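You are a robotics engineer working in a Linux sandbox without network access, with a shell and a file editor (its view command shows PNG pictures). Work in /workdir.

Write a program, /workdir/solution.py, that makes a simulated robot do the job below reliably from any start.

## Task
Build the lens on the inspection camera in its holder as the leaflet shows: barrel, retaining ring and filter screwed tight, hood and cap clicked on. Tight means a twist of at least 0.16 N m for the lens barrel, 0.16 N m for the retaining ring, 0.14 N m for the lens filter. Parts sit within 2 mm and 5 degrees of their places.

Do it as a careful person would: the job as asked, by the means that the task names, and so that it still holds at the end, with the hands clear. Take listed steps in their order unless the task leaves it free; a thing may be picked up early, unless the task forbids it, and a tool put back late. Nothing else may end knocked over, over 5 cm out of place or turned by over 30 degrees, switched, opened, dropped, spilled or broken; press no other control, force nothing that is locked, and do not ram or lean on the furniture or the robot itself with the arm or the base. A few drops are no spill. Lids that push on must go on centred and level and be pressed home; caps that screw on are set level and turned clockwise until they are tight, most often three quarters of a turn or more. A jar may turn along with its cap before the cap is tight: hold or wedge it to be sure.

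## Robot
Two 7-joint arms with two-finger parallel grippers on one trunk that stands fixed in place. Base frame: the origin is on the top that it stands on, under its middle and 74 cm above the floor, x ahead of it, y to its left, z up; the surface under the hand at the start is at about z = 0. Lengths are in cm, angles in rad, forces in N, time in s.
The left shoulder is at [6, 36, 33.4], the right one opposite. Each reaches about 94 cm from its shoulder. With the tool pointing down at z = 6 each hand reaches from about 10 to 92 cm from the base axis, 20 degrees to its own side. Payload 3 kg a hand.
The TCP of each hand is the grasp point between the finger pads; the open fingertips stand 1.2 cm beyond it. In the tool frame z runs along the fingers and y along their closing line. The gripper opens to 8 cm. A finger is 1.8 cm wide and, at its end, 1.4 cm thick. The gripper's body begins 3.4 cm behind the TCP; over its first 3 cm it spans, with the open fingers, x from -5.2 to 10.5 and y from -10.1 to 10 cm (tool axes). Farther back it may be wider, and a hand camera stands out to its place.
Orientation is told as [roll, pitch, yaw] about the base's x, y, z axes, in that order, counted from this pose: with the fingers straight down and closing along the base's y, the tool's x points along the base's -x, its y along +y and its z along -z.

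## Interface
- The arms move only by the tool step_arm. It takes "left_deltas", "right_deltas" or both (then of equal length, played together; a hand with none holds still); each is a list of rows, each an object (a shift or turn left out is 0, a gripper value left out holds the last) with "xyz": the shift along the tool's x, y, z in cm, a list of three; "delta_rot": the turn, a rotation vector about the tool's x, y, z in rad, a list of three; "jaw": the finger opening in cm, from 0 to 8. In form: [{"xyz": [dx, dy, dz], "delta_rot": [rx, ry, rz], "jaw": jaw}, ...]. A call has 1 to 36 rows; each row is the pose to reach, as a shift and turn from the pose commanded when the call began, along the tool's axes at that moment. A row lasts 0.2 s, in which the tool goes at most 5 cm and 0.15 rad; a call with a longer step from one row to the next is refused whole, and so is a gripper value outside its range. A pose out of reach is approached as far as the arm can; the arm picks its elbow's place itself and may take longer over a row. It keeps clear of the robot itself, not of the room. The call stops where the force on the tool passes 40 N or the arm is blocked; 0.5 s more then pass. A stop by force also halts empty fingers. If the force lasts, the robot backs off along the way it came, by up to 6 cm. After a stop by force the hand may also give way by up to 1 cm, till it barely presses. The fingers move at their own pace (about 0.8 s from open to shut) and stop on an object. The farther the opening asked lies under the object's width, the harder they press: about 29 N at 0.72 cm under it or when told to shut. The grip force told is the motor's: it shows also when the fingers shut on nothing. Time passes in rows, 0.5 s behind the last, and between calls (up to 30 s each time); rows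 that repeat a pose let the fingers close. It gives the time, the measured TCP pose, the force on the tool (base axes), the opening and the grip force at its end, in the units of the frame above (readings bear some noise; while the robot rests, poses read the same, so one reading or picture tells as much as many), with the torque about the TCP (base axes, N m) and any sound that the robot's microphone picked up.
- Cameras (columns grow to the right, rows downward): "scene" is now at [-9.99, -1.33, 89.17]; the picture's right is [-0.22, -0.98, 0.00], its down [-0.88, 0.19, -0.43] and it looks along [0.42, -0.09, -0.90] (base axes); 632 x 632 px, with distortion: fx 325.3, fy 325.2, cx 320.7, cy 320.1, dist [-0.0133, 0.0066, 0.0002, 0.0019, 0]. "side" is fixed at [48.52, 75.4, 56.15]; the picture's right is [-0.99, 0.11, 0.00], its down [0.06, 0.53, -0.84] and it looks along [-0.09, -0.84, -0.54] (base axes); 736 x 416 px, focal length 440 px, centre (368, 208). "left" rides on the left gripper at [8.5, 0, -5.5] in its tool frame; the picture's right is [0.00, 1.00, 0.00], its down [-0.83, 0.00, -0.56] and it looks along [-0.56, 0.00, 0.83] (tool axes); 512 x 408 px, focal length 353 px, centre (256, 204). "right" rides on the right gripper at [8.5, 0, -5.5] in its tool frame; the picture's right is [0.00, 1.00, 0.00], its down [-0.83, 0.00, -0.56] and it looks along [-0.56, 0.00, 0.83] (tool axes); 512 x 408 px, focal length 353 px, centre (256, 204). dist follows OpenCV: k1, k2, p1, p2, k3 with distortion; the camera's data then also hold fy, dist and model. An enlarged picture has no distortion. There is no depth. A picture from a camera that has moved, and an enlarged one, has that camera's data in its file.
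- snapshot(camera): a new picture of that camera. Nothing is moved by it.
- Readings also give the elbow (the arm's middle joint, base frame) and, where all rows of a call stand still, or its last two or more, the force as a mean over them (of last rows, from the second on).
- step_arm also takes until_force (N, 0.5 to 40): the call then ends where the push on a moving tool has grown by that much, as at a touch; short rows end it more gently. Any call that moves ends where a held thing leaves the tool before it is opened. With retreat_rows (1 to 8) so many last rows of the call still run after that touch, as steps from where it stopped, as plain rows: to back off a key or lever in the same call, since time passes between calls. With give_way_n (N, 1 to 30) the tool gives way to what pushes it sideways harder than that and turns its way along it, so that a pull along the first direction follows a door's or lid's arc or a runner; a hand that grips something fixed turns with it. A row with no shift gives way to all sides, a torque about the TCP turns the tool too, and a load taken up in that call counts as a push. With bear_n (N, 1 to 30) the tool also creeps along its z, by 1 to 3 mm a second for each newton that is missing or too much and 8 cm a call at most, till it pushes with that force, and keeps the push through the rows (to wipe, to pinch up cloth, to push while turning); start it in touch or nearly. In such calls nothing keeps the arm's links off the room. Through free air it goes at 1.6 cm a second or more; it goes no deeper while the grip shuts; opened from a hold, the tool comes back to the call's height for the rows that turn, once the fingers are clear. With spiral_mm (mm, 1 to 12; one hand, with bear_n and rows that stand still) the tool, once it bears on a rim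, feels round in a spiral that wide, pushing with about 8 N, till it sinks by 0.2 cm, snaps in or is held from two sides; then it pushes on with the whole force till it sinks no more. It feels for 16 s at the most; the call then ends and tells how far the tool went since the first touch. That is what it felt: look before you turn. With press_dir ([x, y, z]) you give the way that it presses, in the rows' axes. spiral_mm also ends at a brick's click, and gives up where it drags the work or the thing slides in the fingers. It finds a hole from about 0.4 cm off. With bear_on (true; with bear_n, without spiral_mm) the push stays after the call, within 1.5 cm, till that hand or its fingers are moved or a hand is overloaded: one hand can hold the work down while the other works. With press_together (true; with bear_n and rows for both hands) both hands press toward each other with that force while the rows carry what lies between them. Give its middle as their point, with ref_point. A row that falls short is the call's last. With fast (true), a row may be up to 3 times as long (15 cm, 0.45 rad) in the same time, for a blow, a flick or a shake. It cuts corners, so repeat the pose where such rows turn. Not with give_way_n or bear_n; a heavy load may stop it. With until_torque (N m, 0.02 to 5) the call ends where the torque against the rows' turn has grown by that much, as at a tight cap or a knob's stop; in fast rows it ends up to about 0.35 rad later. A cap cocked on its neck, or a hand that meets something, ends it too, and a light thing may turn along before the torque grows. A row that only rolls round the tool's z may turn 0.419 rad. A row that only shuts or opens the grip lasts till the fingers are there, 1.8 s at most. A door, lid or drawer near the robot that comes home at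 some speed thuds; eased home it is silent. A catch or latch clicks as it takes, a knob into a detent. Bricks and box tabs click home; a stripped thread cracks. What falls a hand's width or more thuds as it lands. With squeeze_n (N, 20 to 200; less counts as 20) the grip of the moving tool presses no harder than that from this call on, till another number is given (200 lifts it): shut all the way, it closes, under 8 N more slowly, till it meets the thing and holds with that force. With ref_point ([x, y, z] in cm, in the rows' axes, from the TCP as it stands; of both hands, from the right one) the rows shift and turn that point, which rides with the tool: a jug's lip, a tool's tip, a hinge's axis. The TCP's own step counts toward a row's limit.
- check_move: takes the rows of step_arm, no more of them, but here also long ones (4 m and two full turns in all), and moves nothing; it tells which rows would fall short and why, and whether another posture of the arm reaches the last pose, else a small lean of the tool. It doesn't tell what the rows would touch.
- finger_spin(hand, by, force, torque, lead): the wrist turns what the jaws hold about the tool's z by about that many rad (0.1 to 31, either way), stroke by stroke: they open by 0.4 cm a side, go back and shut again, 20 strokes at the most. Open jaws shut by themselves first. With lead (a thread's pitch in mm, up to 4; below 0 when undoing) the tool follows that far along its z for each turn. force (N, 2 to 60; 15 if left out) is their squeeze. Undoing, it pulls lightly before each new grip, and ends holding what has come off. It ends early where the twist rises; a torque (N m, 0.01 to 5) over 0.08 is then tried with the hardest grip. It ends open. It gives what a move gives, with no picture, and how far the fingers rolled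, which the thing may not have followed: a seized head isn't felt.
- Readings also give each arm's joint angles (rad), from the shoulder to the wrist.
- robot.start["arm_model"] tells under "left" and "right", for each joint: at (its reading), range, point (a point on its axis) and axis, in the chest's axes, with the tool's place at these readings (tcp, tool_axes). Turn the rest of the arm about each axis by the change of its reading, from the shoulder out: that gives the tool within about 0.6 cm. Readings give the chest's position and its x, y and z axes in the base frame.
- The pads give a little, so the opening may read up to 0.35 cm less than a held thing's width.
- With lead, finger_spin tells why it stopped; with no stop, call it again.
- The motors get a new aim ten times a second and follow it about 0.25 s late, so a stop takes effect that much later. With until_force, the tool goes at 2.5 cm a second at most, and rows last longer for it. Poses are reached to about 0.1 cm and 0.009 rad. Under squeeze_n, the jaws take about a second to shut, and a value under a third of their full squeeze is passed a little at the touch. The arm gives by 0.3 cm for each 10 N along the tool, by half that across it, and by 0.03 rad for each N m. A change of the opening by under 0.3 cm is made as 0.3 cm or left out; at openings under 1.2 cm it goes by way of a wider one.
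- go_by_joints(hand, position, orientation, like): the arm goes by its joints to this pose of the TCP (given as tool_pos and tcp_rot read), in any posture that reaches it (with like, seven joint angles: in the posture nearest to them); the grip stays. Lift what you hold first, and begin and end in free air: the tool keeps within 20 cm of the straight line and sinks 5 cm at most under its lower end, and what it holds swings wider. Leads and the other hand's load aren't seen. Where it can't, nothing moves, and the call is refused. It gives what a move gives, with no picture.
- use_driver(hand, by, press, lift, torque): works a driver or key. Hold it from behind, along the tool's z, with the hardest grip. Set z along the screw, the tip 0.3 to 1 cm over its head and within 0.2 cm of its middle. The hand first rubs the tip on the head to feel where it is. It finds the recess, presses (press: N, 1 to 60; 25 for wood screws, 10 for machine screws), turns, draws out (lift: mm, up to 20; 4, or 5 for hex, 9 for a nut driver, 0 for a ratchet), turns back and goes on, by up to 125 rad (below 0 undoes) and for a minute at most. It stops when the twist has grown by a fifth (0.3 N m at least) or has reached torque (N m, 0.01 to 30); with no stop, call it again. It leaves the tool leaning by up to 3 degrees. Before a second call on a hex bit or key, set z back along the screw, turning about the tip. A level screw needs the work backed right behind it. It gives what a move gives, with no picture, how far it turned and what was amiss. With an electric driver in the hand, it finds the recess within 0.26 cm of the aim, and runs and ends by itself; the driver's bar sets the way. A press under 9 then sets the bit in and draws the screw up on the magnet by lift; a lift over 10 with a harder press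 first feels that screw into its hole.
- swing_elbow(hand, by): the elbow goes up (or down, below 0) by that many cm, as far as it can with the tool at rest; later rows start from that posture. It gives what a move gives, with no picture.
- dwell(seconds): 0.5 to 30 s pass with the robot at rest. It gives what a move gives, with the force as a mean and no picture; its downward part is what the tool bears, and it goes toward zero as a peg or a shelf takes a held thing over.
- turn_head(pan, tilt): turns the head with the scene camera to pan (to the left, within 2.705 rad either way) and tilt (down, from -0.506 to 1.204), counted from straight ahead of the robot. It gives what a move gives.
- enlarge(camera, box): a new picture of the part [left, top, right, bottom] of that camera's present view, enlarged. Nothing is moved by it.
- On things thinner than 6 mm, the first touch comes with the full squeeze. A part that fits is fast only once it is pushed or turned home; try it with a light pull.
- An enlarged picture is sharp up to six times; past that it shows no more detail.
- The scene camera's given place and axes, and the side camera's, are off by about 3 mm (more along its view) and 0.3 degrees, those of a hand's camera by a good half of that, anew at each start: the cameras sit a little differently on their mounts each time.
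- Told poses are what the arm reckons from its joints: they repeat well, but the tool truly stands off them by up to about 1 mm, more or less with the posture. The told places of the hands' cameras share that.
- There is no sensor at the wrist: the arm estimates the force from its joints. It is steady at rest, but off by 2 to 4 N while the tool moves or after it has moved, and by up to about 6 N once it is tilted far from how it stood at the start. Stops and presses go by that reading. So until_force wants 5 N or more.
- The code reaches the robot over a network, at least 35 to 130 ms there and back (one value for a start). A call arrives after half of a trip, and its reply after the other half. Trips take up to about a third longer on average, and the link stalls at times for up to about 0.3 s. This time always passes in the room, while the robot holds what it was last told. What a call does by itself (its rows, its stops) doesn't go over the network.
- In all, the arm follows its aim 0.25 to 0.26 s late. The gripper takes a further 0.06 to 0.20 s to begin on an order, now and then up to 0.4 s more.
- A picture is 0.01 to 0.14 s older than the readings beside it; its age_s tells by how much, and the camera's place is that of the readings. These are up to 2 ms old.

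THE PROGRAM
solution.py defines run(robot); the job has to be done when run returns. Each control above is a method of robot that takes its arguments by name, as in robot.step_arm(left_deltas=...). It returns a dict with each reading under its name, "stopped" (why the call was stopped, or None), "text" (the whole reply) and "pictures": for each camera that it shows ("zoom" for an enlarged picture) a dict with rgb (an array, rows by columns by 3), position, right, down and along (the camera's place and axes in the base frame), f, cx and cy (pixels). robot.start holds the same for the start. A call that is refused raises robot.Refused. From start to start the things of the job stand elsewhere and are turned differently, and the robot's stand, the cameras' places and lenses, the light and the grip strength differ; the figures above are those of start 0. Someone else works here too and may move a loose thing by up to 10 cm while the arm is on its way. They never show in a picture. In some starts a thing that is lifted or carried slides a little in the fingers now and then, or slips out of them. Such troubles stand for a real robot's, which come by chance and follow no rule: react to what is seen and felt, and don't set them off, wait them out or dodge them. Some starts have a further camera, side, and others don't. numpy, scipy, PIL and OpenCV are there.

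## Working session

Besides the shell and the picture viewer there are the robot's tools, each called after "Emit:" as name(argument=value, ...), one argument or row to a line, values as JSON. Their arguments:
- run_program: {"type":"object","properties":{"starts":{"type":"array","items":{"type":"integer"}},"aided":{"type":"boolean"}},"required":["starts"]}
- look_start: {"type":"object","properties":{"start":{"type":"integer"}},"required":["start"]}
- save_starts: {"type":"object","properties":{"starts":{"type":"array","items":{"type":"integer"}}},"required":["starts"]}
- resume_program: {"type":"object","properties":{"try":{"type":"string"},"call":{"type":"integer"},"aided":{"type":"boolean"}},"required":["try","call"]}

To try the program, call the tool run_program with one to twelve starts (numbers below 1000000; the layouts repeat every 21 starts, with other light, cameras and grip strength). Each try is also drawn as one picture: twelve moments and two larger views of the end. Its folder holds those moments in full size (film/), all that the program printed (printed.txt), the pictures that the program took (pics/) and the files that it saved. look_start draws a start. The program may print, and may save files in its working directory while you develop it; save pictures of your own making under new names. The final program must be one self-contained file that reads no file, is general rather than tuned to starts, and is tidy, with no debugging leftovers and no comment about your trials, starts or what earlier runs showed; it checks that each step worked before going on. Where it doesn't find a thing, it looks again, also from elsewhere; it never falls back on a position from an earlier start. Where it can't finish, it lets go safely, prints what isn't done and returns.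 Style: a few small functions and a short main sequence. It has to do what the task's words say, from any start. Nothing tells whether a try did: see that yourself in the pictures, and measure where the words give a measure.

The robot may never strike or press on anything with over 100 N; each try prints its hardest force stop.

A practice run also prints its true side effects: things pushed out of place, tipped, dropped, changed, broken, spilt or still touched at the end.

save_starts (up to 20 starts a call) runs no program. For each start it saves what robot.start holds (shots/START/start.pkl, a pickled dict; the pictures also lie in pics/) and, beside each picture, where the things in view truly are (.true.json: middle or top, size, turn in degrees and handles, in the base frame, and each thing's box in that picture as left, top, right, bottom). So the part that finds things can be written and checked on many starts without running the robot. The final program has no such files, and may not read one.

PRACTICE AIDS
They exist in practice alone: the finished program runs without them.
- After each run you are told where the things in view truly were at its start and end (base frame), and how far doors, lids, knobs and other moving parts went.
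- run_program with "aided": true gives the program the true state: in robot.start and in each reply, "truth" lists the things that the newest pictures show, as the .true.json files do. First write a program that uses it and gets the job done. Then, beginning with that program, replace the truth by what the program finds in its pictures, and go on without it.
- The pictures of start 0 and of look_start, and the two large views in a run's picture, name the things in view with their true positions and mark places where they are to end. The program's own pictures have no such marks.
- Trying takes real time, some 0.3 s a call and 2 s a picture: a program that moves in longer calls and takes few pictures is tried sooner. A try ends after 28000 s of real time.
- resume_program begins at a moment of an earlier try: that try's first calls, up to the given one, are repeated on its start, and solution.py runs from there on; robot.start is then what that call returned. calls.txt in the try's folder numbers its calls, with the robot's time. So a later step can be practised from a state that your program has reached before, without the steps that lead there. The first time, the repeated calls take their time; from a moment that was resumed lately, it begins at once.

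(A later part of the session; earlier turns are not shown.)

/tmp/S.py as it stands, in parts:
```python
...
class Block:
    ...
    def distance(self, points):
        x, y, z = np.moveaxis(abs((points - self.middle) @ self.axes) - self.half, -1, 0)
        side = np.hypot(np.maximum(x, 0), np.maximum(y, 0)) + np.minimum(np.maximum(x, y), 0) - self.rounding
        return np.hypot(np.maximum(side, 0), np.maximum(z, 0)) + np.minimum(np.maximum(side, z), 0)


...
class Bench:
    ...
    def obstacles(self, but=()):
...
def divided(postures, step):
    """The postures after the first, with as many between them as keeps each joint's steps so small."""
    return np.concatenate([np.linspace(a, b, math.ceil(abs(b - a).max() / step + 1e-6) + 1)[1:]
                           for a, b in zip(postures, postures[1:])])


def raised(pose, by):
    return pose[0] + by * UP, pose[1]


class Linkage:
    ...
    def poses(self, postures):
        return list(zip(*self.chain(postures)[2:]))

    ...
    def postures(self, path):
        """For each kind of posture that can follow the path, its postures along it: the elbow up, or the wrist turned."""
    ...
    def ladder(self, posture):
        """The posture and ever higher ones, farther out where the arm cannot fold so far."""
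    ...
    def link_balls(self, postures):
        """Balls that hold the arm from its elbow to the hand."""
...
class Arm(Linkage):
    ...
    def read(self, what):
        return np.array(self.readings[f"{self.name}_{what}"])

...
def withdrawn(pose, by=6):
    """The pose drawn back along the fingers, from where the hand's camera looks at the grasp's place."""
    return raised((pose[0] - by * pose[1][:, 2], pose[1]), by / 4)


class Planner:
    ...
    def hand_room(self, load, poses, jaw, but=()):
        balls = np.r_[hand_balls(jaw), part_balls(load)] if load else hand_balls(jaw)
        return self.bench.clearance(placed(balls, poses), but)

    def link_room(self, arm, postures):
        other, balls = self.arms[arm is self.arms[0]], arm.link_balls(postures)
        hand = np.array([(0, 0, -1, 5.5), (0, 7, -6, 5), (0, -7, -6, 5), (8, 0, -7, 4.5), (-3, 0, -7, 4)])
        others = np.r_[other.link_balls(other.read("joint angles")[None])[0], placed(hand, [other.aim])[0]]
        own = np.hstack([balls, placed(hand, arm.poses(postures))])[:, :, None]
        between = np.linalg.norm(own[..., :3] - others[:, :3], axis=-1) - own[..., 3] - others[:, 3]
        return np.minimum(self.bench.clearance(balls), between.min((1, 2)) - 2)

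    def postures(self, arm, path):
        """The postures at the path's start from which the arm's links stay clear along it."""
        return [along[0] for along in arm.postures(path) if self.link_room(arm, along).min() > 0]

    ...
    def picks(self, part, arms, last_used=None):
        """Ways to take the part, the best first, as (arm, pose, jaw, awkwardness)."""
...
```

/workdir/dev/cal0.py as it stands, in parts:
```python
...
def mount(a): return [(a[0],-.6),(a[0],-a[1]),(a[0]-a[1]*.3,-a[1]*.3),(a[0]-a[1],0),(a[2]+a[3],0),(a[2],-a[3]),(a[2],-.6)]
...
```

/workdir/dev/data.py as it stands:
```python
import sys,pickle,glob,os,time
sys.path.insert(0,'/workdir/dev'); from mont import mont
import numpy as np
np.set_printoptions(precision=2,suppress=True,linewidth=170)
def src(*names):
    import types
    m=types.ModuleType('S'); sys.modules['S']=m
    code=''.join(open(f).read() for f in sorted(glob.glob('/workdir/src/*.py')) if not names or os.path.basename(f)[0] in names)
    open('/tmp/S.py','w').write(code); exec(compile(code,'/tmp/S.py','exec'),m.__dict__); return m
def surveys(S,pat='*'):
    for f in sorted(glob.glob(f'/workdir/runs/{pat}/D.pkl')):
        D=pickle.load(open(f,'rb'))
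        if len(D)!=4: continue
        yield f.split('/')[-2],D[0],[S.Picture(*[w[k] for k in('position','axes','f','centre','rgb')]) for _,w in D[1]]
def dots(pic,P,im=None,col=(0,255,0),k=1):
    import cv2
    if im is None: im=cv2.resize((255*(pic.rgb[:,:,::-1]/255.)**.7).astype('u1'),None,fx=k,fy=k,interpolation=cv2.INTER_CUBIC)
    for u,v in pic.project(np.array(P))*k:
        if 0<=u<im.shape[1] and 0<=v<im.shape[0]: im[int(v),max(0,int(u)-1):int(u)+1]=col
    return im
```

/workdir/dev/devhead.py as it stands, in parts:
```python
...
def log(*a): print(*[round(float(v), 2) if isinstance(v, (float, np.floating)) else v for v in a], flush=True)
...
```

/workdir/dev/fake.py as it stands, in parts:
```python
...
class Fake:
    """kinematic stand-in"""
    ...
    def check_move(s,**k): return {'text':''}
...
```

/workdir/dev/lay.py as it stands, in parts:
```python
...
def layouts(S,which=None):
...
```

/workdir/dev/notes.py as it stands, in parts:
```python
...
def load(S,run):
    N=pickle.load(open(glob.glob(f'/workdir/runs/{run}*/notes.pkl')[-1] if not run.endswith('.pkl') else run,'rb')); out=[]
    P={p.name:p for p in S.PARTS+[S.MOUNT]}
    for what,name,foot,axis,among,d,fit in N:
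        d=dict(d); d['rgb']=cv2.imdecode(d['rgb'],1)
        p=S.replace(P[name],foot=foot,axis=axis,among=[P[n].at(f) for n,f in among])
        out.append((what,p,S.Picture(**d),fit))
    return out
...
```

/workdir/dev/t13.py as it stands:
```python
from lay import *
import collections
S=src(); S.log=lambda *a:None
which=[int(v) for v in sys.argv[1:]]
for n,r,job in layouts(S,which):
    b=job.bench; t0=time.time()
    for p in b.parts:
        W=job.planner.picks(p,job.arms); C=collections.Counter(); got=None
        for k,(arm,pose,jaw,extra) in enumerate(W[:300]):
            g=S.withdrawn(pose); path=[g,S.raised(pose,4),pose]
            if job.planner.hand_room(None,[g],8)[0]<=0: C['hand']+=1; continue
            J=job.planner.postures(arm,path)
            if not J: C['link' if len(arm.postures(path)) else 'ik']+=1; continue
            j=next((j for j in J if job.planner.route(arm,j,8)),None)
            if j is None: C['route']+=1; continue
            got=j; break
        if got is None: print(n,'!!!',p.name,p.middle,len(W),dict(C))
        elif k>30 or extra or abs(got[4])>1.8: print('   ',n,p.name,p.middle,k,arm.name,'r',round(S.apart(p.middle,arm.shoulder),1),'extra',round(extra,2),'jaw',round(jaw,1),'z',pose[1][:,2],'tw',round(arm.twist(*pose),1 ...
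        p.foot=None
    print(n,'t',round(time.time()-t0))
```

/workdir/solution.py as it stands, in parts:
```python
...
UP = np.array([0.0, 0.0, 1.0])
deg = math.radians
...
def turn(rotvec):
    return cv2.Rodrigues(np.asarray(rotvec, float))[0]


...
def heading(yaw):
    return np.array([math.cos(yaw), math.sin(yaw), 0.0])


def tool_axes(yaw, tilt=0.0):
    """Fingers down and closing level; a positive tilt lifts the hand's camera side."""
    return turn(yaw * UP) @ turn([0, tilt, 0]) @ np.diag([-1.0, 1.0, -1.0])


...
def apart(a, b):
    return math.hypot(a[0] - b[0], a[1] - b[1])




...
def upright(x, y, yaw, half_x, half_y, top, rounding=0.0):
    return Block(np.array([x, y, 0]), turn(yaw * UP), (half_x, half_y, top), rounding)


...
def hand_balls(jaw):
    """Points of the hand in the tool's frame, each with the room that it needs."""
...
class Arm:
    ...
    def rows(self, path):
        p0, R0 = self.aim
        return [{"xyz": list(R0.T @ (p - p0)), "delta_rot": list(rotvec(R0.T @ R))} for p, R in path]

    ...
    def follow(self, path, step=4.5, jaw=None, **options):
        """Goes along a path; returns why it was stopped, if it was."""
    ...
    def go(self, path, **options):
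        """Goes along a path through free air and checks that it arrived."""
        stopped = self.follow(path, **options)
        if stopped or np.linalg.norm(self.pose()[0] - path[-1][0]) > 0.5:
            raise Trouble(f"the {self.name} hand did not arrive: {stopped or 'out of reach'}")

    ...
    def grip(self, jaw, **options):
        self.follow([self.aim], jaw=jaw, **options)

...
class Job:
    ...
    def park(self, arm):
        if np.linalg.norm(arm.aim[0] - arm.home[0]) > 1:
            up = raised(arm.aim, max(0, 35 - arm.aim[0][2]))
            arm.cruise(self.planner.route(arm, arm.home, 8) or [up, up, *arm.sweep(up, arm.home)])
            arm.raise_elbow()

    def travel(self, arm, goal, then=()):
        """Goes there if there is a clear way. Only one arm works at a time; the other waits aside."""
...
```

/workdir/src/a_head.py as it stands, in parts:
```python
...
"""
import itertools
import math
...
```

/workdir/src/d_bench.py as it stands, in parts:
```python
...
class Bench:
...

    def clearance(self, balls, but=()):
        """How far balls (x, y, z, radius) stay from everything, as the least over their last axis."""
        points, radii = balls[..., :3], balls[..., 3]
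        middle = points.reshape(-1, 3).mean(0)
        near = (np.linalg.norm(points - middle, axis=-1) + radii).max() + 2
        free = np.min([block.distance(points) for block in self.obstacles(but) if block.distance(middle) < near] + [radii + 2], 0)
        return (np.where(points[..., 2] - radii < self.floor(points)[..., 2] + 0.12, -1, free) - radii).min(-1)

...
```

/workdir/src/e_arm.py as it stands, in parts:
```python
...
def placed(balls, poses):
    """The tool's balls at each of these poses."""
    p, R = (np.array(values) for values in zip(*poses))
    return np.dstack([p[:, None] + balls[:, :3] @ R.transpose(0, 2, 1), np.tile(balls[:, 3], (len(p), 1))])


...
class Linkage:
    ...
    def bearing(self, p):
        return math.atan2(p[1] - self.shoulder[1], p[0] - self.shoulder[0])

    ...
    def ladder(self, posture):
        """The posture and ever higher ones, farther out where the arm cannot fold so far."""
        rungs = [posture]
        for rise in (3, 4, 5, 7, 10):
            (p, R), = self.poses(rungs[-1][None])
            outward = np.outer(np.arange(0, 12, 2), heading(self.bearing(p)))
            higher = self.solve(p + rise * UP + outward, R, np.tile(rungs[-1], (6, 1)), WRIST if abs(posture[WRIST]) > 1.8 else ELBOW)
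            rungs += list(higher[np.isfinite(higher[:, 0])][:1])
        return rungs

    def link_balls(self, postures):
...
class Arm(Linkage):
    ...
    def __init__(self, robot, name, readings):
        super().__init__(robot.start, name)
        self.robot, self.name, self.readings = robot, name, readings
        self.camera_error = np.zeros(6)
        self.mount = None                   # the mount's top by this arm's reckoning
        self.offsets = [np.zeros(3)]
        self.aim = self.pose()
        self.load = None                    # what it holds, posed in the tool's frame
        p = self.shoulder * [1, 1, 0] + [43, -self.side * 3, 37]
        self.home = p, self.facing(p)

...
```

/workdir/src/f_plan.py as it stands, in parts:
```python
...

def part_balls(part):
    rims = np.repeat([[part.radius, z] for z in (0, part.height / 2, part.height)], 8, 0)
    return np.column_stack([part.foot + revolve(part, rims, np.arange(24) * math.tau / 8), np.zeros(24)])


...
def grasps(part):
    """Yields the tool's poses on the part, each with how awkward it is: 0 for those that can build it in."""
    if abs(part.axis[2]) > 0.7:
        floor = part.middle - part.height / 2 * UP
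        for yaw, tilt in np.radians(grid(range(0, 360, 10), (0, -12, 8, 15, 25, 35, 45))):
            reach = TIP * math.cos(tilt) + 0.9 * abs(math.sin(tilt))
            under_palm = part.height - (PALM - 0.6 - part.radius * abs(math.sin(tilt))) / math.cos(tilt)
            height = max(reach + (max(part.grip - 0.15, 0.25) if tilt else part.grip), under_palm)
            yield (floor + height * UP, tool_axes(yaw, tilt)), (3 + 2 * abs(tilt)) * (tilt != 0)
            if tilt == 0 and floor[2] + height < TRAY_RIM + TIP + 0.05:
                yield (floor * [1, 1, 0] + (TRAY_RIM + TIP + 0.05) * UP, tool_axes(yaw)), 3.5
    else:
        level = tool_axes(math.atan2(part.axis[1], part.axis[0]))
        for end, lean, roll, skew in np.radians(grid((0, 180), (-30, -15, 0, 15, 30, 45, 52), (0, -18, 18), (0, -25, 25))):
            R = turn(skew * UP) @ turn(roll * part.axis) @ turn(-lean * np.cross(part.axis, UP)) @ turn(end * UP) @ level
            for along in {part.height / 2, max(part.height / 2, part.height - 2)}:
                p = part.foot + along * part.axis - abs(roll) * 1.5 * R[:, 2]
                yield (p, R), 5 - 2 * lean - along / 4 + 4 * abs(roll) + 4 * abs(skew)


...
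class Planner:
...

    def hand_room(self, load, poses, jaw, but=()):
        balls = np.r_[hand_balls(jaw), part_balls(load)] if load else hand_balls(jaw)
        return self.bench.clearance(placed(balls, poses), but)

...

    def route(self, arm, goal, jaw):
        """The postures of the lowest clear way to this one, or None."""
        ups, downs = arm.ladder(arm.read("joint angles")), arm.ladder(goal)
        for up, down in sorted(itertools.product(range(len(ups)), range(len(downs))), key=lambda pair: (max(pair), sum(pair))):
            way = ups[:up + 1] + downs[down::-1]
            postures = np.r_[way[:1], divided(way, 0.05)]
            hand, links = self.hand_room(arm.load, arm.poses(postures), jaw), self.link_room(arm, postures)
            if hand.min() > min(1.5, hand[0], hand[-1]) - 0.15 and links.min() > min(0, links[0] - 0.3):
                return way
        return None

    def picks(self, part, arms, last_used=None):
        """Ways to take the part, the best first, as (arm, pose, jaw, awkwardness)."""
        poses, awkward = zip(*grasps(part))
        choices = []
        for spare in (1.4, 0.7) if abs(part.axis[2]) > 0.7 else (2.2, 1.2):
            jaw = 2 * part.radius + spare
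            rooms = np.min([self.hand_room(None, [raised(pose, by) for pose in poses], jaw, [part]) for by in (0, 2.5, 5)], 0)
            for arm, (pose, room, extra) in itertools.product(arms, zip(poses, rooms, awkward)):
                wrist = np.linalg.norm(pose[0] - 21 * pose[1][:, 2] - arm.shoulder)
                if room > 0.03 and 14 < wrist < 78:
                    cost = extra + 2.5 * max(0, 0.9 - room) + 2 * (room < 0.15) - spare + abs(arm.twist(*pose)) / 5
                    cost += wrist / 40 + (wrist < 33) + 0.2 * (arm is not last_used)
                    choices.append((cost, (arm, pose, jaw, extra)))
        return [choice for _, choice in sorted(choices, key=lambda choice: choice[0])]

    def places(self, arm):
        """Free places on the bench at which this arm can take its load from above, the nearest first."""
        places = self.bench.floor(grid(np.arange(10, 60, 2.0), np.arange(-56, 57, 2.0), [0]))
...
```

```bash
cd /workdir && cat > dev/t17.py <<'E'
from lay import *
S=src(); S.log=lambda *a:None
for (n,r,job),k in zip(layouts(S,[5,7,20]),(0,10,1)):
    b=job.bench; p=b.parts[k]; P=job.planner
    for arm,pose,jaw,extra in P.picks(p,job.arms):
        g=S.withdrawn(pose); path=[g,S.raised(pose,4),pose]; J=P.postures(arm,path)
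        if J: break
    print(n,p.name,g[0],J[0],b.limits); ups,downs=arm.ladder(arm.read('joint angles')),arm.ladder(J[0])
    for d in range(len(downs)):
        way=ups[:1]+downs[d::-1]; Q=np.r_[way[:1],S.divided(way,.05)]
        h,l=P.hand_room(None,arm.poses(Q),8),P.link_room(arm,Q)
        kk=l.argmin(); balls=arm.link_balls(Q[kk:kk+1])[0]; D=np.array([o.distance(balls[:,:3])-balls[:,3] for o in b.obstacles()]); i,j=np.unravel_index(D.argmin(),D.shape)
        print('  ',downs[d],arm.poses(downs[d][None])[0][0],'hand',h.min().round(1),h.argmin(),len(h),'link',l.min().round(1),kk,'o',i,'b',j,D.min().round(1))
E
python3 dev/t17.py
```

```text
5 rear lens cell [30.3 27.6  9.9] [-0.54  0.24  1.03  2.66  2.6  -0.41 -2.51] [-52.65  66.15]
   [-0.54  0.24  1.03  2.66  2.6  -0.41 -2.51] [30.29 27.62  9.92] hand -2.4 26 53 link 2.0 0 o 7 b 8 10.2
   [-0.96  0.25  1.46  2.67  2.6  -0.51 -2.51] [30.29 27.62 12.93] hand -2.3 23 62 link 2.0 0 o 7 b 8 10.2
7 focus ring [ 34.1 -39.7  11.1] [-1.02  0.28  1.04  2.58  2.6  -0.48 -2.47] [-62.9  55.9]
   [-1.02  0.28  1.04  2.58  2.6  -0.48 -2.47] [ 34.07 -39.73  11.13] hand -0.4 30 54 link 2.0 0 o 7 b 8 14.6
20 short spacer [18.04 26.    8.2 ] [1.24 0.72 0.   1.69 0.67 1.06 0.81] [-67.65  51.15]
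   [1.24 0.72 0.   1.69 0.67 1.06 0.81] [18.04 26.    8.2 ] hand 1.6 12 25 link -0.8 19 o 6 b 8 11.6
   [1.24 0.66 0.   1.71 0.66 1.1  0.84] [18.03 25.92 11.18] hand 2.0 0 27 link -1.5 20 o 1 b 0 13.4
   [1.23 0.59 0.   1.72 0.63 1.15 0.87] [18.03 25.92 15.18] hand 2.0 0 29 link -1.9 20 o 1 b 0 13.7
   [1.23 0.51 0.   1.71 0.61 1.22 0.92] [18.03 25.92 20.18] hand 2.0 0 31 link -1.5 21 o 1 b 0 13.1
   [1.22 0.43 0.   1.66 0.59 1.33 1.  ] [18.02 25.91 27.18] hand 2.0 0 33 link -4.2 21 o 1 b 0 12.9
   [1.21 0.36 0.   1.52 0.57 1.52 1.1 ] [18.02 25.9  37.17] hand 2.0 0 37 link -8.2 22 o 1 b 0 12.8
```

```bash
cd /workdir && python3 - <<'E'
s=open('/workdir/src/f_plan.py').read()
a=s.index("    def route(self"); b=s.index("    def picks(self")
s=s[:a]+'''    def route(self, arm, goal, jaw):
        """The postures of a short, clear way to this one, or None. Only near its ends may the way be tight."""
        start = arm.read("joint angles")
        ends = arm.poses(np.array([start, goal]))
        tight, links = self.hand_room(arm.load, ends, jaw), min(0, self.link_room(arm, start[None])[0] - 0.3)
        nodes = [start, goal, *arm.ladder(start), *arm.ladder(goal)]
        nodes += [np.r_[-arm.side * arm.bearing(p) + aside, rest] for p, _ in ends for aside in (0, -0.5, 0.5) for rest in FREE_POSTURES]

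        def clear(a, b):
            postures = divided([nodes[a], nodes[b]], 0.05)
            poses = arm.poses(postures)
            off = np.array([[np.linalg.norm(p - end) for end, _ in ends] for p, _ in poses])
            needed = np.minimum(1.5, (tight + 0.05 * off).min(1)) - 0.15
            return self.link_room(arm, postures).min() > links and (self.hand_room(arm.load, poses, jaw, above=1) > needed).all()

        queue, reached = [(0, 0, [1])], set()
        while queue:
            _, length, way = heapq.heappop(queue)
            if way[0] not in reached and (len(way) == 1 or clear(*way[:2])):
                if way[0] == 0:
                    return [nodes[k] for k in way]
                reached.add(way[0])
                for k, node in enumerate(nodes):
                    longer = length + 0.2 + np.linalg.norm(node - nodes[way[0]])
                    heapq.heappush(queue, (longer + np.linalg.norm(node - start), longer, [k, *way]))
        return None

'''+s[b:]
s=s.replace("def hand_room(self, load, poses, jaw, but=()):","def hand_room(self, load, poses, jaw, but=(), above=0.12):").replace("placed(balls, poses), but)","placed(balls, poses), but, above)")
s=s.replace("def part_balls(part):","FREE_POSTURES = ((-0.2, 0, 2.8, 0, 0.55, 0), (-0.3, 0, 2.3, 0, 1.15, 0))     # from the second joint on; the hand is low, or high\n\n\ndef part_balls(part):")
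s=s.replace("(0, -12, 8, 15, 25, 35, 45)","(0, -20, -10, 8, 15, 25, 35, 45)")
open('/workdir/src/f_plan.py','w').write(s)
s=open('/workdir/src/d_bench.py').read()
s=s.replace("def clearance(self, balls, but=()):","def clearance(self, balls, but=(), above=0.12):").replace("[..., 2] + 0.12, -1, free)","[..., 2] + above, -1, free)")
open('/workdir/src/d_bench.py','w').write(s)
s=open('/workdir/src/e_arm.py').read()
s=s.replace("""        \"\"\"The posture and ever higher ones, farther""","""        \"\"\"Ever higher postures over this one, farther""").replace("        return rungs\n","        return rungs[1:]\n")
s=s.replace("[43, -self.side * 3, 37]","([40, 14, 37] if name == \"left\" else [43, 3, 37])")
open('/workdir/src/e_arm.py','w').write(s)
s=open('/workdir/src/a_head.py').read()
s=s.replace("import itertools","import heapq\nimport itertools")
open('/workdir/src/a_head.py','w').write(s)
s=open('/workdir/dev/t13.py').read()
s=s.replace("elif k>30 or extra or abs(got[4])>1.8:","elif k>30 or C['route'] or (extra and 'barrel' not in p.name):").replace("    print(n,'t',round(time.time()-t0))","    if time.time()-t0>8: print(n,'t',round(time.time()-t0))")
open('/workdir/dev/t13.py','w').write(s)
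E
(python3 dev/t13.py 0 1 2 3 4 5 6 7 8 9 10 > /tmp/a.txt &  python3 dev/t13.py 11 12 13 14 15 16 17 18 19 20 > /tmp/b.txt; wait); cat /tmp/a.txt /tmp/b.txt
```

```text
    0 iris ring [ 18.1 -42.    0.7] 4 right r 13.5 extra 3.35 jaw 6.2 z [-0.17 -0.03 -0.98] tw 2.5 q5 -2.6 {'ik': 4}
    0 scale ring [ 25.5 -50.3   1.4] 0 right r 24.2 extra 3.5 jaw 6.1 z [ 0.  0. -1.] tw 0.1 q5 2.6 {}
    1 scale ring [ 26.  -40.4   0.6] 5 right r 20.5 extra 0.0 jaw 6.1 z [ 0.  0. -1.] tw 0.5 q5 2.6 {'route': 5}
    2 short spacer [18.  32.8  0.6] 0 left r 12.4 extra 3.7 jaw 4.8 z [-0.32 -0.12 -0.94] tw -2.5 q5 2.6 {}
    3 scale ring [  8.3 -20.7   0.6] 17 left r 56.7 extra 3.35 jaw 6.1 z [-0.11 -0.13 -0.98] tw -0.7 q5 0.3 {'link': 11, 'ik': 6}
    4 aperture stop [55.6  24.    0.65] 0 left r 51.0 extra 3.7 jaw 4.8 z [-0.   -0.34 -0.94] tw -1.3 q5 0.7 {}
    4 dust cap [38.6   8.5   1.45] 0 left r 42.6 extra 3.5 jaw 6.7 z [ 0.  0. -1.] tw 0.0 q5 -0.0 {}
    6 long spacer [19.6 43.6  0.9] 7 left r 15.6 extra 3.35 jaw 4.8 z [-0.17  0.   -0.98] tw 2.6 q5 2.6 {'ik': 7}
    6 scale ring [ 39.7 -31.7   1.4] 0 right r 34.0 extra 4.22 jaw 6.1 z [-0.29  0.5  -0.82] tw 1.2 q5 0.6 {}
    7 lens filter [ 15.4 -26.1   0.7] 0 left r 62.8 extra 3.7 jaw 6.2 z [-0.3  -0.17 -0.94] tw -1.2 q5 0.6 {}
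    9 short spacer [44.9 42.3  1.4] 0 left r 39.4 extra 3.5 jaw 4.8 z [ 0.  0. -1.] tw 0.0 q5 0.0 {}
    9 second lens cell [17.7 42.2  0.8] 0 left r 13.2 extra 3.35 jaw 4.8 z [-0.16 -0.06 -0.98] tw 3.0 q5 2.6 {}
    10 aperture stop [ 5.8  23.2   0.65] 1 right r 59.2 extra 4.57 jaw 4.8 z [ 0.    0.71 -0.71] tw -3.1 q5 -2.6 {'ik': 1}
    11 second lens cell [24.6 34.5  1.6] 0 left r 18.7 extra 3.5 jaw 4.8 z [ 0.  0. -1.] tw 0.4 q5 2.6 {}
    11 lens filter [ 22.7 -37.4   0.7] 21 right r 16.8 extra 3.35 jaw 6.2 z [-0.17 -0.03 -0.98] tw 2.9 q5 2.6 {'ik': 11, 'link': 10}
    12 short spacer [ 9.5 21.4  0.6] 3 right r 57.5 extra 3.7 jaw 4.8 z [-0.06  0.34 -0.94] tw -0.2 q5 2.6 {'link': 3}
    13 retaining ring [ 24.5 -41.3   1. ] 4 right r 19.2 extra 0.0 jaw 6.2 z [ 0.  0. -1.] tw 0.9 q5 2.6 {'route': 4}
    13 dust cap [26.6  20.1   1.45] 0 left r 26.0 extra 4.22 jaw 6.7 z [-0.44 -0.37 -0.82] tw 1.4 q5 0.7 {}
    14 iris ring [ 18.8 -44.1   0.7] 8 right r 15.1 extra 3.35 jaw 6.2 z [-0.17 -0.03 -0.98] tw 2.4 q5 2.6 {'ik': 8}
    15 front lens cell [ 8.6 19.9  0.8] 39 right r 56.0 extra 3.35 jaw 4.8 z [-0.13  0.11 -0.98] tw -0.9 q5 0.4 {'link': 23, 'ik': 16}
    16 lens filter [31.3 -5.7  1.5] 0 right r 39.5 extra 3.5 jaw 6.2 z [ 0.  0. -1.] tw 0.5 q5 0.0 {}
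    16 dust cap [33.7  46.9   1.45] 0 left r 29.8 extra 4.22 jaw 6.7 z [-0.29  0.5  -0.82] tw -1.4 q5 -0.8 {}
    18 scale ring [39.1 -9.9  1.4] 0 right r 42.2 extra 3.5 jaw 6.1 z [ 0.  0. -1.] tw -0.0 q5 0.0 {}
    18 retaining ring [40.4 -1.8  1. ] 0 right r 48.5 extra 3.5 jaw 6.2 z [ 0.  0. -1.] tw 0.3 q5 0.0 {}
    19 rear lens cell [37.3  2.2  0.7] 0 left r 46.1 extra 3.5 jaw 4.8 z [ 0.  0. -1.] tw 0.6 q5 -0.0 {}
    20 short spacer [14.6 26.   0.6] 1 right r 62.6 extra 4.22 jaw 4.8 z [-0.57  0.   -0.82] tw 1.4 q5 0.7 {'ik': 1}
```

```bash
cd /workdir && cat > dev/e5.py <<'E'

def run(robot):
    job=Job(robot); a=job.arms[0]; out=[]
    job.park(a)
    for z in (1.6,9):
      for tilt in (0,-15):
        for r in (13,15,17,19,21,23):
          s=''
          for tw in range(0,360,30):
            if tilt and not 90<tw<270: continue
            p=a.shoulder*[1,1,0]+r*heading(-0.2)+z*UP; R=tool_axes(-0.2+deg(tw),deg(tilt))
            J=a.postures([(p,R)])
            if not len(J): s+=' '; continue
            t=robot.check_move(left_deltas=a.rows([(p,R)]))['text']
            out.append((p,R,J[:,0],t)); s+='x' if 'no clear posture' in t else 'o'
          log(z,tilt,r,'|'+s+'|')
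    for t in list({o[3][-150:] for o in out})[:6]: log(t)
    pickle.dump(out,open('map.pkl','wb'))
E
cat src/*.py dev/devhead.py dev/e5.py > solution.py
cat > dev/t18.py <<'E'
from lay import *
S=src(); S.log=lambda *a:None
for n,r,job in layouts(S):
    b=job.bench; m=b.mount.foot; b.mount.foot=None; out=[]
    for z in (6.5,11.5):
        poses=[(np.r_[m[:2],z],S.tool_axes(y)) for y in np.radians(range(0,360,15))]
        out.append(job.planner.hand_room(None,poses,8,b.parts).min().round(1))
    print(n,m[:2],[round(S.apart(m,a.shoulder)) for a in job.arms],out,end=' | ')
E
python3 dev/t18.py
```

```text
0 [ 30.95 -12.66] [55, 34] [np.float64(2.0), np.float64(2.0)] | 1 [31.18  7.01] [38, 50] [np.float64(2.0), np.float64(2.0)] | 2 [30.96  6.98] [38, 50] [np.float64(2.0), np.float64(2.0)] | 3 [30.95  6.75] [38, 50] [np.float64(2.0), np.float64(2.0)] | 4 [30.8  -2.77] [46, 41] [np.float64(2.0), np.float64(2.0)] | 5 [26.01  7.43] [35, 48] [np.float64(2.0), np.float64(2.0)] | 6 [30.88  7.25] [38, 50] [np.float64(2.0), np.float64(2.0)] | 7 [30.51 -2.91] [46, 41] [np.float64(2.0), np.float64(2.0)] | 8 [ 30.88 -12.76] [55, 34] [np.float64(2.0), np.float64(2.0)] | 9 [30.89  6.97] [38, 50] [np.float64(2.0), np.float64(2.0)] | 10 [30.64 -2.95] [46, 41] [np.float64(2.0), np.float64(2.0)] | 11 [30.89 -2.95] [46, 41] [np.float64(2.0), np.float64(2.0)] | 12 [30.72  7.13] [38, 50] [np.float64(2.0), np.float64(2.0)] | 13 [30.78  7.19] [38, 50] [np.float64(2.0), np.float64(2.0)] | 14 [30.83 -2.45] [46, 42] [np.float64(2.0), np.float64(2.0)] | 15 [ 30.67 -12.89] [55, 34] [np.float64(2.0), np.float64(2.0)] | 16 [30.43  7.4 ] [38, 50] [np.float64(2.0), np.float64(2.0)] | 17 [30.99 -7.74] [50, 38] [np.float64(2.0), np.float64(2.0)] | 18 [30.69  1.81] [42, 45] [np.float64(2.0), np.float64(2.0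)] | 19 [30.69  2.28] [42, 46] [np.float64(2.0), np.float64(2.0)] | 20 [25.87 -7.71] [48, 35] [np.float64(2.0), np.float64(2.0)] | 
```

Emit:
run_program(
  starts=[0],
  aided=true,
)

```text
start 0: the program ran to its end; ended at 26 s after 162 calls; force stops 0; side effects: none; picture: runs/018_start0/film.png
truly, at the start (base frame, cm): rear lens cell middle [48.9, 31.8, 0.7], turned 146.0 degrees; short spacer middle [45.3, -12.6, 0.6], turned -172.0 degrees; second lens cell middle [9.9, -10.2, 0.8], turned -55.0 degrees; aperture stop middle [38.8, -8.2, 0.7], turned -129.0 degrees; third lens cell middle [19.1, -12.1, 0.7], turned -47.0 degrees; long spacer middle [13.6, 6.1, 0.9], turned 151.0 degrees; front lens cell middle [28.0, 22.9, 1.6], turned 147.0 degrees; iris ring middle [18.1, -42.0, 0.7], turned -3.0 degrees; scale ring middle [25.5, -50.3, 1.4], turned -52.0 degrees; focus ring middle [39.0, -23.7, 2.6], turned 153.0 degrees; lens barrel middle [36.6, -46.7, 3.0], turned -155.0 degrees; retaining ring middle [17.7, -22.2, 1.0], turned -25.0 degrees; lens filter middle [29.7, -58.9, 0.7], turned -177.0 degrees; lens hood middle [48.9, -39.8, 1.3], turned 0.0 degrees; dust cap middle [32.4, 4.8, 1.5], turned 18.0 degrees; kit tray middle [32.0, -37.3, 0.9], turned -90.0 degrees
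truly, at the end (base frame, cm): rear lens cell middle [48.9, 31.8, 0.7], turned 146.0 degrees; short spacer middle [45.3, -12.6, 0.6], turned -172.0 degrees; second lens cell middle [9.9, -10.2, 0.8], turned -55.0 degrees; aperture stop middle [38.8, -8.2, 0.7], turned -129.0 degrees; third lens cell middle [19.1, -12.1, 0.7], turned -47.0 degrees; long spacer middle [13.6, 6.1, 0.9], turned 151.0 degrees; front lens cell middle [28.0, 22.9, 1.6], turned 147.0 degrees; iris ring middle [18.1, -42.0, 0.7], turned -3.0 degrees; scale ring middle [25.5, -50.3, 1.4], turned -52.0 degrees; focus ring middle [39.0, -23.7, 2.6], turned 153.0 degrees; lens barrel middle [36.6, -46.7, 3.0], turned -155.0 degrees; retaining ring middle [17.7, -22.2, 1.0], turned -25.0 degrees; lens filter middle [29.7, -58.9, 0.7], turned -177.0 degrees; lens hood middle [48.9, -39.8, 1.3], turned 0.0 degrees; dust cap middle [32.4, 4.8, 1.5], turned 18.0 degrees; kit tray middle [32.0, -37.3, 0.9], turned -90.0 degrees
1.6 0 13 |            |
1.6 0 15 |xxxxxxxxxxxx|
1.6 0 17 |xxxxxoooxxxx|
1.6 0 19 |xxxxxooooxxx|
1.6 0 21 |xooooooooooo|
1.6 0 23 |oooooooooooo|
1.6 -15 13 |xxxxx|
1.6 -15 15 |xooox|
1.6 -15 17 |xooox|
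1.6 -15 19 |ooooo|
1.6 -15 21 |ooooo|
1.6 -15 23 |ooooo|
9 0 13 |            |
9 0 15 |            |
9 0 17 |xxxxxxxxxxxx|
9 0 19 |xxoxxooooxxo|
9 0 21 |oooooooooooo|
9 0 23 |oooooooooooo|
9 -15 13 |xxxxx|
9 -15 15 |xooox|
9 -15 17 |xooox|
9 -15 19 |oo oo|
9 -15 21 |o   o|
9 -15 23 |o   o|
all short: row 1 (row 1: joint 4, 7 at its end (1 is at the shoulder); short by 2.4 cm and 0.14 rad; another posture of the arm reaches the last pose)
 12.8 cm and 0.157 rad; no clear posture reaches the last pose from here; it does with the tool turned by [-0.14, 0.227, 0.0] rad about the base axes)
16.0 cm and 0.838 rad; no clear posture reaches the last pose from here; it does with the tool turned by [-0.192, 0.175, 0.0] rad about the base axes)
 would fall short: row 1 (row 1: the arm would meet the robot's body; short by 8.8 cm and 0.681 rad; another posture of the arm reaches the last pose)
 20.8 cm and 1.396 rad; no clear posture reaches the last pose from here; it does with the tool turned by [0.244, 0.087, 0.0] rad about the base axes)
6.4 cm and 0.908 rad; no clear posture reaches the last pose from here; it does with the tool turned by [0.332, 0.384, -0.14] rad about the base axes)
```

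```bash
cd /workdir && cat > dev/e5.py <<'E'

def run(robot):
    job=Job(robot); a=job.arms[0]; out=[]
    job.park(a)
    for b in (-0.3,-1.5):
      for r in (12.4,13.4):
        for tilt in (-28,-20,-12,25,35,45,55,65):
          s=''
          for tw in (range(-80,81,20) if tilt>0 else range(100,261,20)):
            p=a.shoulder*[1,1,0]+r*heading(b)+1.7*UP; R=tool_axes(b+deg(tw),deg(tilt))
            J=a.postures([(p,R)])
            if not len(J): s+=' '; continue
            t=robot.check_move(left_deltas=a.rows([(p,R)]))['text']
            out.append((p,R,J[:,0],t)); s+='x' if 'no clear posture' in t else 'o'
          log(b,r,tilt,'|'+s+'|', placed(hand_balls(5),[(p,R)])[0][-20:,2].min())
    pickle.dump(out,open('map.pkl','wb'))
E
cat src/*.py dev/devhead.py dev/e5.py > solution.py
```

```text
(no output)
```

Emit:
run_program(
  starts=[0],
  aided=true,
)

```text
start 0: the program ran to its end; ended at 42 s after 269 calls; force stops 0; side effects: none; picture: runs/019_start0/film.png
truly, at the start (base frame, cm): rear lens cell middle [48.9, 31.8, 0.7], turned 146.0 degrees; short spacer middle [45.3, -12.6, 0.6], turned -172.0 degrees; second lens cell middle [9.9, -10.2, 0.8], turned -55.0 degrees; aperture stop middle [38.8, -8.2, 0.7], turned -129.0 degrees; third lens cell middle [19.1, -12.1, 0.7], turned -47.0 degrees; long spacer middle [13.6, 6.1, 0.9], turned 151.0 degrees; front lens cell middle [28.0, 22.9, 1.6], turned 147.0 degrees; iris ring middle [18.1, -42.0, 0.7], turned -3.0 degrees; scale ring middle [25.5, -50.3, 1.4], turned -52.0 degrees; focus ring middle [39.0, -23.7, 2.6], turned 153.0 degrees; lens barrel middle [36.6, -46.7, 3.0], turned -155.0 degrees; retaining ring middle [17.7, -22.2, 1.0], turned -25.0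 degrees; lens filter middle [29.7, -58.9, 0.7], turned -177.0 degrees; lens hood middle [48.9, -39.8, 1.3], turned 0.0 degrees; dust cap middle [32.4, 4.8, 1.5], turned 18.0 degrees; kit tray middle [32.0, -37.3, 0.9], turned -90.0 degrees
truly, at the end (base frame, cm): rear lens cell middle [48.9, 31.8, 0.7], turned 146.0 degrees; short spacer middle [45.3, -12.6, 0.6], turned -172.0 degrees; second lens cell middle [9.9, -10.2, 0.8], turned -55.0 degrees; aperture stop middle [38.8, -8.2, 0.7], turned -129.0 degrees; third lens cell middle [19.1, -12.1, 0.7], turned -47.0 degrees; long spacer middle [13.6, 6.1, 0.9], turned 151.0 degrees; front lens cell middle [28.0, 22.9, 1.6], turned 147.0 degrees; iris ring middle [18.1, -42.0, 0.7], turned -3.0 degrees; scale ring middle [25.5, -50.3, 1.4], turned -52.0 degrees; focus ring middle [39.0, -23.7, 2.6], turned 153.0 degrees; lens barrel middle [36.6, -46.7, 3.0], turned -155.0 degrees; retaining ring middle [17.7, -22.2, 1.0], turned -25.0 degrees; lens filter middle [29.7, -58.9, 0.7], turned -177.0 degrees; lens hood middle [48.9, -39.8, 1.3], turned 0.0 degrees; dust cap middle [32.4, 4.8, 1.5], turned 18.0 degrees; kit tray middle [32.0, -37.3, 0.9], turned -90.0 degrees
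-0.3 12.4 -28 |xxxxxxxxx| 0.77
-0.3 12.4 -20 |xxxxxxxxx| 2.45
-0.3 12.4 -12 |xxxxxxxxx| 4.11
-0.3 12.4 25 |xxxxxxxxx| 3.81
-0.3 12.4 35 |xxx   xxx| 2.59
-0.3 12.4 45 |x xxxxx x| 1.35
-0.3 12.4 55 |xxxooooxx| 0.11
-0.3 12.4 65 |xxoooooxx| -1.07
-0.3 13.4 -28 |xxxooooxx| 0.77
-0.3 13.4 -20 |xxxxxxxxx| 2.45
-0.3 13.4 -12 |xxxxxxxxx| 4.11
-0.3 13.4 25 |xxxxxxxxx| 3.81
-0.3 13.4 35 |xx     xx| 2.59
-0.3 13.4 45 |xxxxxxxxx| 1.35
-0.3 13.4 55 |xxoooooxx| 0.11
-0.3 13.4 65 |xxoooooxx| -1.07
-1.5 12.4 -28 |xxxxxxxxx| 0.77
-1.5 12.4 -20 |xxxxxxxxx| 2.45
-1.5 12.4 -12 |xxxxxxxxx| 4.11
-1.5 12.4 25 |xxxxxxxxx| 3.81
-1.5 12.4 35 |xxx   xxx| 2.59
-1.5 12.4 45 |x xxxxx x| 1.35
-1.5 12.4 55 |xxxxooxxx| 0.11
-1.5 12.4 65 |xxxxoooxx| -1.07
-1.5 13.4 -28 |xxxxooxxx| 0.77
-1.5 13.4 -20 |xxxxxxxxx| 2.45
-1.5 13.4 -12 |xxxxxxxxx| 4.11
-1.5 13.4 25 |xxxxxxxxx| 3.81
-1.5 13.4 35 |xx     xx| 2.59
-1.5 13.4 45 |xxxxxxxxx| 1.35
-1.5 13.4 55 |xxxxoooxx| 0.11
-1.5 13.4 65 |xxoxoooxx| -1.07
```

```bash
cd /workdir && cat > dev/t19.py <<'E'
from fake import *
S=src(); r=Fake(0,S); a=r.arms['left']
D=pickle.load(open('runs/018_start0/map.pkl','rb'))+pickle.load(open('runs/019_start0/map.pkl','rb'))
B=S.hand_balls(8); rows=[]
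for p,R,J,t in D:
    P=S.placed(B,[(p,R)])[0]; d=np.hypot(*(P[:,:2]-a.shoulder[:2]).T)-P[:,3]; k=d.argmin()
    L=a.link_balls(J)[:,4:]; dl=(np.hypot(L[...,0]-6,L[...,1]-36)-L[...,3]).min(1).max()
    rows.append((d[k],'no clear' in t,*B[k,:3],P[k,2],dl))
rows=np.array(sorted(rows))
for lo in np.arange(7,13,.5):
    m=(rows[:,0]>=lo)&(rows[:,0]<lo+.5); print(lo,m.sum(),int(rows[m,1].sum()))
print('free but near'); print(rows[rows[:,1]==0][:14])
print('refused but far'); print(rows[rows[:,1]==1][-22:])
E
python3 dev/t19.py
cat > dev/e6.py <<'E'

def run(robot):
    job=Job(robot); a=job.arms[0]; job.bench.limits=[-60,58]; job.bench.leaflet=[upright(90,0,0,30,200,27)]
    for a_ in job.arms: job.park(a_)
    for yaw,tilt,roll,p in ((0,0,0,(44,44)),(0,-25,0,(50,44)),(0,-35,0,(50,44)),(0,-50,0,(50,44)),(180,55,0,(46,44)),(180,65,0,(46,44)),(90,0,30,(42,42)),(90,0,45,(42,42))):
        R=tool_axes(deg(yaw),deg(tilt))@turn([deg(roll),0,0]); B=placed(hand_balls(3),[(np.zeros(3),R)])[0]; low=-(B[:,2]-B[:,3]).min()
        goal=(np.r_[p,low+1.5],R)
        if not job.travel(a,goal): log('no',tilt,roll); continue
        a.grip(3); st=a.follow([raised(goal,-4)],step=0.12,until_force=7)
        log(tilt,roll,'model',low,'touch',a.pose()[0][2],a.read('ft_force'),a.read('ft_torque'),bool(st)); a.go([raised(goal,1)])
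E
cat src/*.py dev/devhead.py dev/e6.py > solution.py
```

```text
7.0 28 28
7.5 18 18
8.0 44 41
8.5 32 27
9.0 19 12
9.5 20 6
10.0 24 2
10.5 10 0
11.0 10 4
11.5 8 0
12.0 16 0
12.5 12 0
free but near
[[  8.45   0.     3.    10.3   -8.    17.    13.49]
 [  8.45   0.    -3.   -10.3   -8.     9.6   13.5 ]
 [  8.45   0.    -3.   -10.3   -8.    17.    13.49]
 [  8.56   0.     0.9    5.4    1.     1.86  16.66]
 [  8.61   0.     0.9    5.4    1.     2.09  17.7 ]
 [  8.61   0.     0.9    5.4    1.     2.09  17.72]
 [  8.61   0.     0.9   -5.4    1.     2.09  17.7 ]
 [  8.92   0.    11.    -1.7   -9.3   18.3   13.49]
 [  9.02   0.    11.     1.7   -4.8   13.46  17.68]
 [  9.02   0.    11.     1.7   -4.8   13.46  17.69]
 [  9.02   0.    11.    -1.7   -4.8   13.46  17.64]
 [  9.43   0.    -2.2   -8.24  -3.4    5.73  13.48]
 [  9.49   0.     0.9   -5.4    1.     1.86  16.01]
 [  9.49   0.     0.9    5.4    1.     1.86  17.61]]
refused but far
[[ 9.03  1.   -5.3   1.7  -9.3  10.9   9.49]
 [ 9.09  1.   -5.3  -1.7  -4.8   8.02 12.65]
 [ 9.09  1.   -5.3   1.7  -4.8   8.02 12.65]
 [ 9.09  1.   -5.3   1.7  -4.8   8.02 12.64]
 [ 9.09  1.   -5.3  -1.7  -4.8   8.02 12.64]
 [ 9.25  1.   -5.3   1.7  -9.3  10.9   9.49]
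 [ 9.43  1.   -2.2  -8.24 -3.4   5.73 13.47]
 [ 9.43  1.   -2.2   8.24 -3.4   5.73 13.48]
 [ 9.43  1.   -2.2   8.24 -3.4   5.73 13.48]
 [ 9.49  1.    0.9  -5.4   1.    1.86 16.02]
 [ 9.52  1.   -5.3  -1.7  -4.8   8.43 13.48]
 [ 9.52  1.   -5.3  -1.7  -4.8   8.43 13.49]
 [ 9.54  1.   11.    1.7  -9.3  10.9  15.51]
 [ 9.6   1.   -5.3  -1.7  -4.8   8.02 12.83]
 [ 9.6   1.   -5.3  -1.7  -4.8   8.02 12.83]
 [ 9.97  1.   -5.3   1.7  -4.8   8.43 14.23]
 [10.01  1.   11.   -1.7  -4.8  13.46 18.57]
 [10.37  1.    0.9  -4.    1.    2.09 18.8 ]
 [11.02  1.   -5.3  -1.7  -9.3  18.3  11.5 ]
 [11.02  1.   -5.3   1.7  -9.3  18.3  11.51]
 [11.22  1.   -5.3  -1.7  -9.3  18.3  11.5 ]
 [11.31  1.    0.9  -4.7   1.    2.09 19.78]]
```

Emit:
run_program(
  starts=[0],
  aided=true,
)

```text
start 0: the program ran to its end; ended at 35 s after 17 calls; force stops 0; side effects: none; picture: runs/020_start0/film.png
truly, at the start (base frame, cm): rear lens cell middle [48.9, 31.8, 0.7], turned 146.0 degrees; short spacer middle [45.3, -12.6, 0.6], turned -172.0 degrees; second lens cell middle [9.9, -10.2, 0.8], turned -55.0 degrees; aperture stop middle [38.8, -8.2, 0.7], turned -129.0 degrees; third lens cell middle [19.1, -12.1, 0.7], turned -47.0 degrees; long spacer middle [13.6, 6.1, 0.9], turned 151.0 degrees; front lens cell middle [28.0, 22.9, 1.6], turned 147.0 degrees; iris ring middle [18.1, -42.0, 0.7], turned -3.0 degrees; scale ring middle [25.5, -50.3, 1.4], turned -52.0 degrees; focus ring middle [39.0, -23.7, 2.6], turned 153.0 degrees; lens barrel middle [36.6, -46.7, 3.0], turned -155.0 degrees; retaining ring middle [17.7, -22.2, 1.0], turned -25.0 degrees; lens filter middle [29.7, -58.9, 0.7], turned -177.0 degrees; lens hood middle [48.9, -39.8, 1.3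], turned 0.0 degrees; dust cap middle [32.4, 4.8, 1.5], turned 18.0 degrees; kit tray middle [32.0, -37.3, 0.9], turned -90.0 degrees
truly, at the end (base frame, cm): rear lens cell middle [48.9, 31.8, 0.7], turned 146.0 degrees; short spacer middle [45.3, -12.6, 0.6], turned -172.0 degrees; second lens cell middle [9.9, -10.2, 0.8], turned -55.0 degrees; aperture stop middle [38.8, -8.2, 0.7], turned -129.0 degrees; third lens cell middle [19.1, -12.1, 0.7], turned -47.0 degrees; long spacer middle [13.6, 6.1, 0.9], turned 151.0 degrees; front lens cell middle [28.0, 22.9, 1.6], turned 147.0 degrees; iris ring middle [18.1, -42.0, 0.7], turned -3.0 degrees; scale ring middle [25.5, -50.3, 1.4], turned -52.0 degrees; focus ring middle [39.0, -23.7, 2.6], turned 153.0 degrees; lens barrel middle [36.6, -46.7, 3.0], turned -155.0 degrees; retaining ring middle [17.7, -22.2, 1.0], turned -25.0 degrees; lens filter middle [29.7, -58.9, 0.7], turned -177.0 degrees; lens hood middle [48.9, -39.8, 1.3], turned 0.0 degrees; dust cap middle [32.4, 4.8, 1.5], turned 18.0 degrees; leaflet middle [60.5, -11.2, 13.3], turned -92.0 degrees
0 0 model 1.0 touch 1.23 [1.4 1.3 0.7] [-0.22  0.27 -0.05] True
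-25 0 model 1.29 touch 1.51 [-0.3  1.5  2.7] [-0.24  0.15 -0.07] True
-35 0 model 2.98 touch 1.52 [0.4 0.4 1. ] [-0.21 -0.12 -0.15] True
no -50 0
no 55 0
no 65 0
no 0 30
no 0 45
```

```bash
cd /workdir && cat > dev/e6.py <<'E'

def run(robot):
    job=Job(robot); a=job.arms[0]; job.bench.limits=[-60,80]; job.bench.leaflet=[upright(110,0,0,30,200,27)]
    for a_ in job.arms: job.park(a_)
    for yaw,tilt,roll,p in ((0,0,0,(44,44)),(180,-45,0,(34,44)),(180,-60,0,(32,44)),(0,52,0,(32,44)),(0,65,0,(30,44)),(90,0,30,(36,44)),(90,0,45,(36,44))):
        R=tool_axes(deg(yaw),deg(tilt))@turn([deg(roll),0,0]); B=placed(hand_balls(3),[(np.zeros(3),R)])[0]; low=-(B[:,2]-B[:,3]).min()
        goal=(np.r_[p,low+2.5],R)
        if not job.travel(a,goal): log('no',tilt,roll,len(a.postures([goal]))); continue
        a.grip(3); st=a.follow([raised(goal,-7)],step=0.2,until_force=7)
        log(tilt,roll,'model',low,'touch',a.pose()[0][2],bool(st))
        z=a.aim; out=[]
        for d in (0.3,0.1,0,-0.1,-0.2,-0.3,-0.4,-0.5):
            a.follow([raised(z,d)]*3); out.append(f"{a.pose()[0][2]:.2f}:{a.read('ft_force')[2]:.1f}")
        log('   ',*out,a.read('ft_torque'))
        a.go([raised(goal,1)])
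E
cat src/*.py dev/devhead.py dev/e6.py > solution.py
```

```text
(no output)
```

Emit:
run_program(
  starts=[0],
  aided=true,
)

```text
start 0: the program crashed; ended at 21 s after 14 calls; force stops 0; side effects: none; picture: runs/021_start0/film.png
truly, at the start (base frame, cm): rear lens cell middle [48.9, 31.8, 0.7], turned 146.0 degrees; short spacer middle [45.3, -12.6, 0.6], turned -172.0 degrees; second lens cell middle [9.9, -10.2, 0.8], turned -55.0 degrees; aperture stop middle [38.8, -8.2, 0.7], turned -129.0 degrees; third lens cell middle [19.1, -12.1, 0.7], turned -47.0 degrees; long spacer middle [13.6, 6.1, 0.9], turned 151.0 degrees; front lens cell middle [28.0, 22.9, 1.6], turned 147.0 degrees; iris ring middle [18.1, -42.0, 0.7], turned -3.0 degrees; scale ring middle [25.5, -50.3, 1.4], turned -52.0 degrees; focus ring middle [39.0, -23.7, 2.6], turned 153.0 degrees; lens barrel middle [36.6, -46.7, 3.0], turned -155.0 degrees; retaining ring middle [17.7, -22.2, 1.0], turned -25.0 degrees; lens filter middle [29.7, -58.9, 0.7], turned -177.0 degrees; lens hood middle [48.9, -39.8, 1.3], turned 0.0 degrees; dust cap middle [32.4, 4.8, 1.5], turned 18.0 degrees; kit tray middle [32.0, -37.3, 0.9], turned -90.0 degrees
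truly, at the end (base frame, cm): rear lens cell middle [48.9, 31.8, 0.7], turned 146.0 degrees; short spacer middle [45.3, -12.6, 0.6], turned -172.0 degrees; second lens cell middle [9.9, -10.2, 0.8], turned -55.0 degrees; aperture stop middle [38.8, -8.2, 0.7], turned -129.0 degrees; third lens cell middle [19.1, -12.1, 0.7], turned -47.0 degrees; long spacer middle [13.6, 6.1, 0.9], turned 151.0 degrees; front lens cell middle [28.0, 22.9, 1.6], turned 147.0 degrees; iris ring middle [18.1, -42.0, 0.7], turned -3.0 degrees; scale ring middle [25.5, -50.3, 1.4], turned -52.0 degrees; focus ring middle [39.0, -23.7, 2.6], turned 153.0 degrees; lens barrel middle [36.6, -46.7, 3.0], turned -155.0 degrees; retaining ring middle [17.7, -22.2, 1.0], turned -25.0 degrees; lens filter middle [29.7, -58.9, 0.7], turned -177.0 degrees; lens hood middle [48.9, -39.8, 1.3], turned 0.0 degrees; dust cap middle [32.4, 4.8, 1.5], turned 18.0 degrees; kit tray middle [32.0, 11.2, 0.9], turned -90.0 degrees
0 0 model 1.0 touch 1.24 True
    1.51:-0.8 1.34:0.1 1.24:0.6 1.24:3.5 1.24:6.5 1.23:12.2 1.23:17.9 1.23:31.0 [-0.16  0.46  0.06]
Traceback (most recent call last):
  File "solution.py", line 1178, in run
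    a.go([raised(goal,1)])
    ~~~~^^^^^^^^^^^^^^^^^^
  File "solution.py", line 726, in go
    raise Trouble(f"the {self.name} hand did not arrive: {stopped or 'out of reach'}")
<run_path>.Trouble: the left hand did not arrive: out of reach
```

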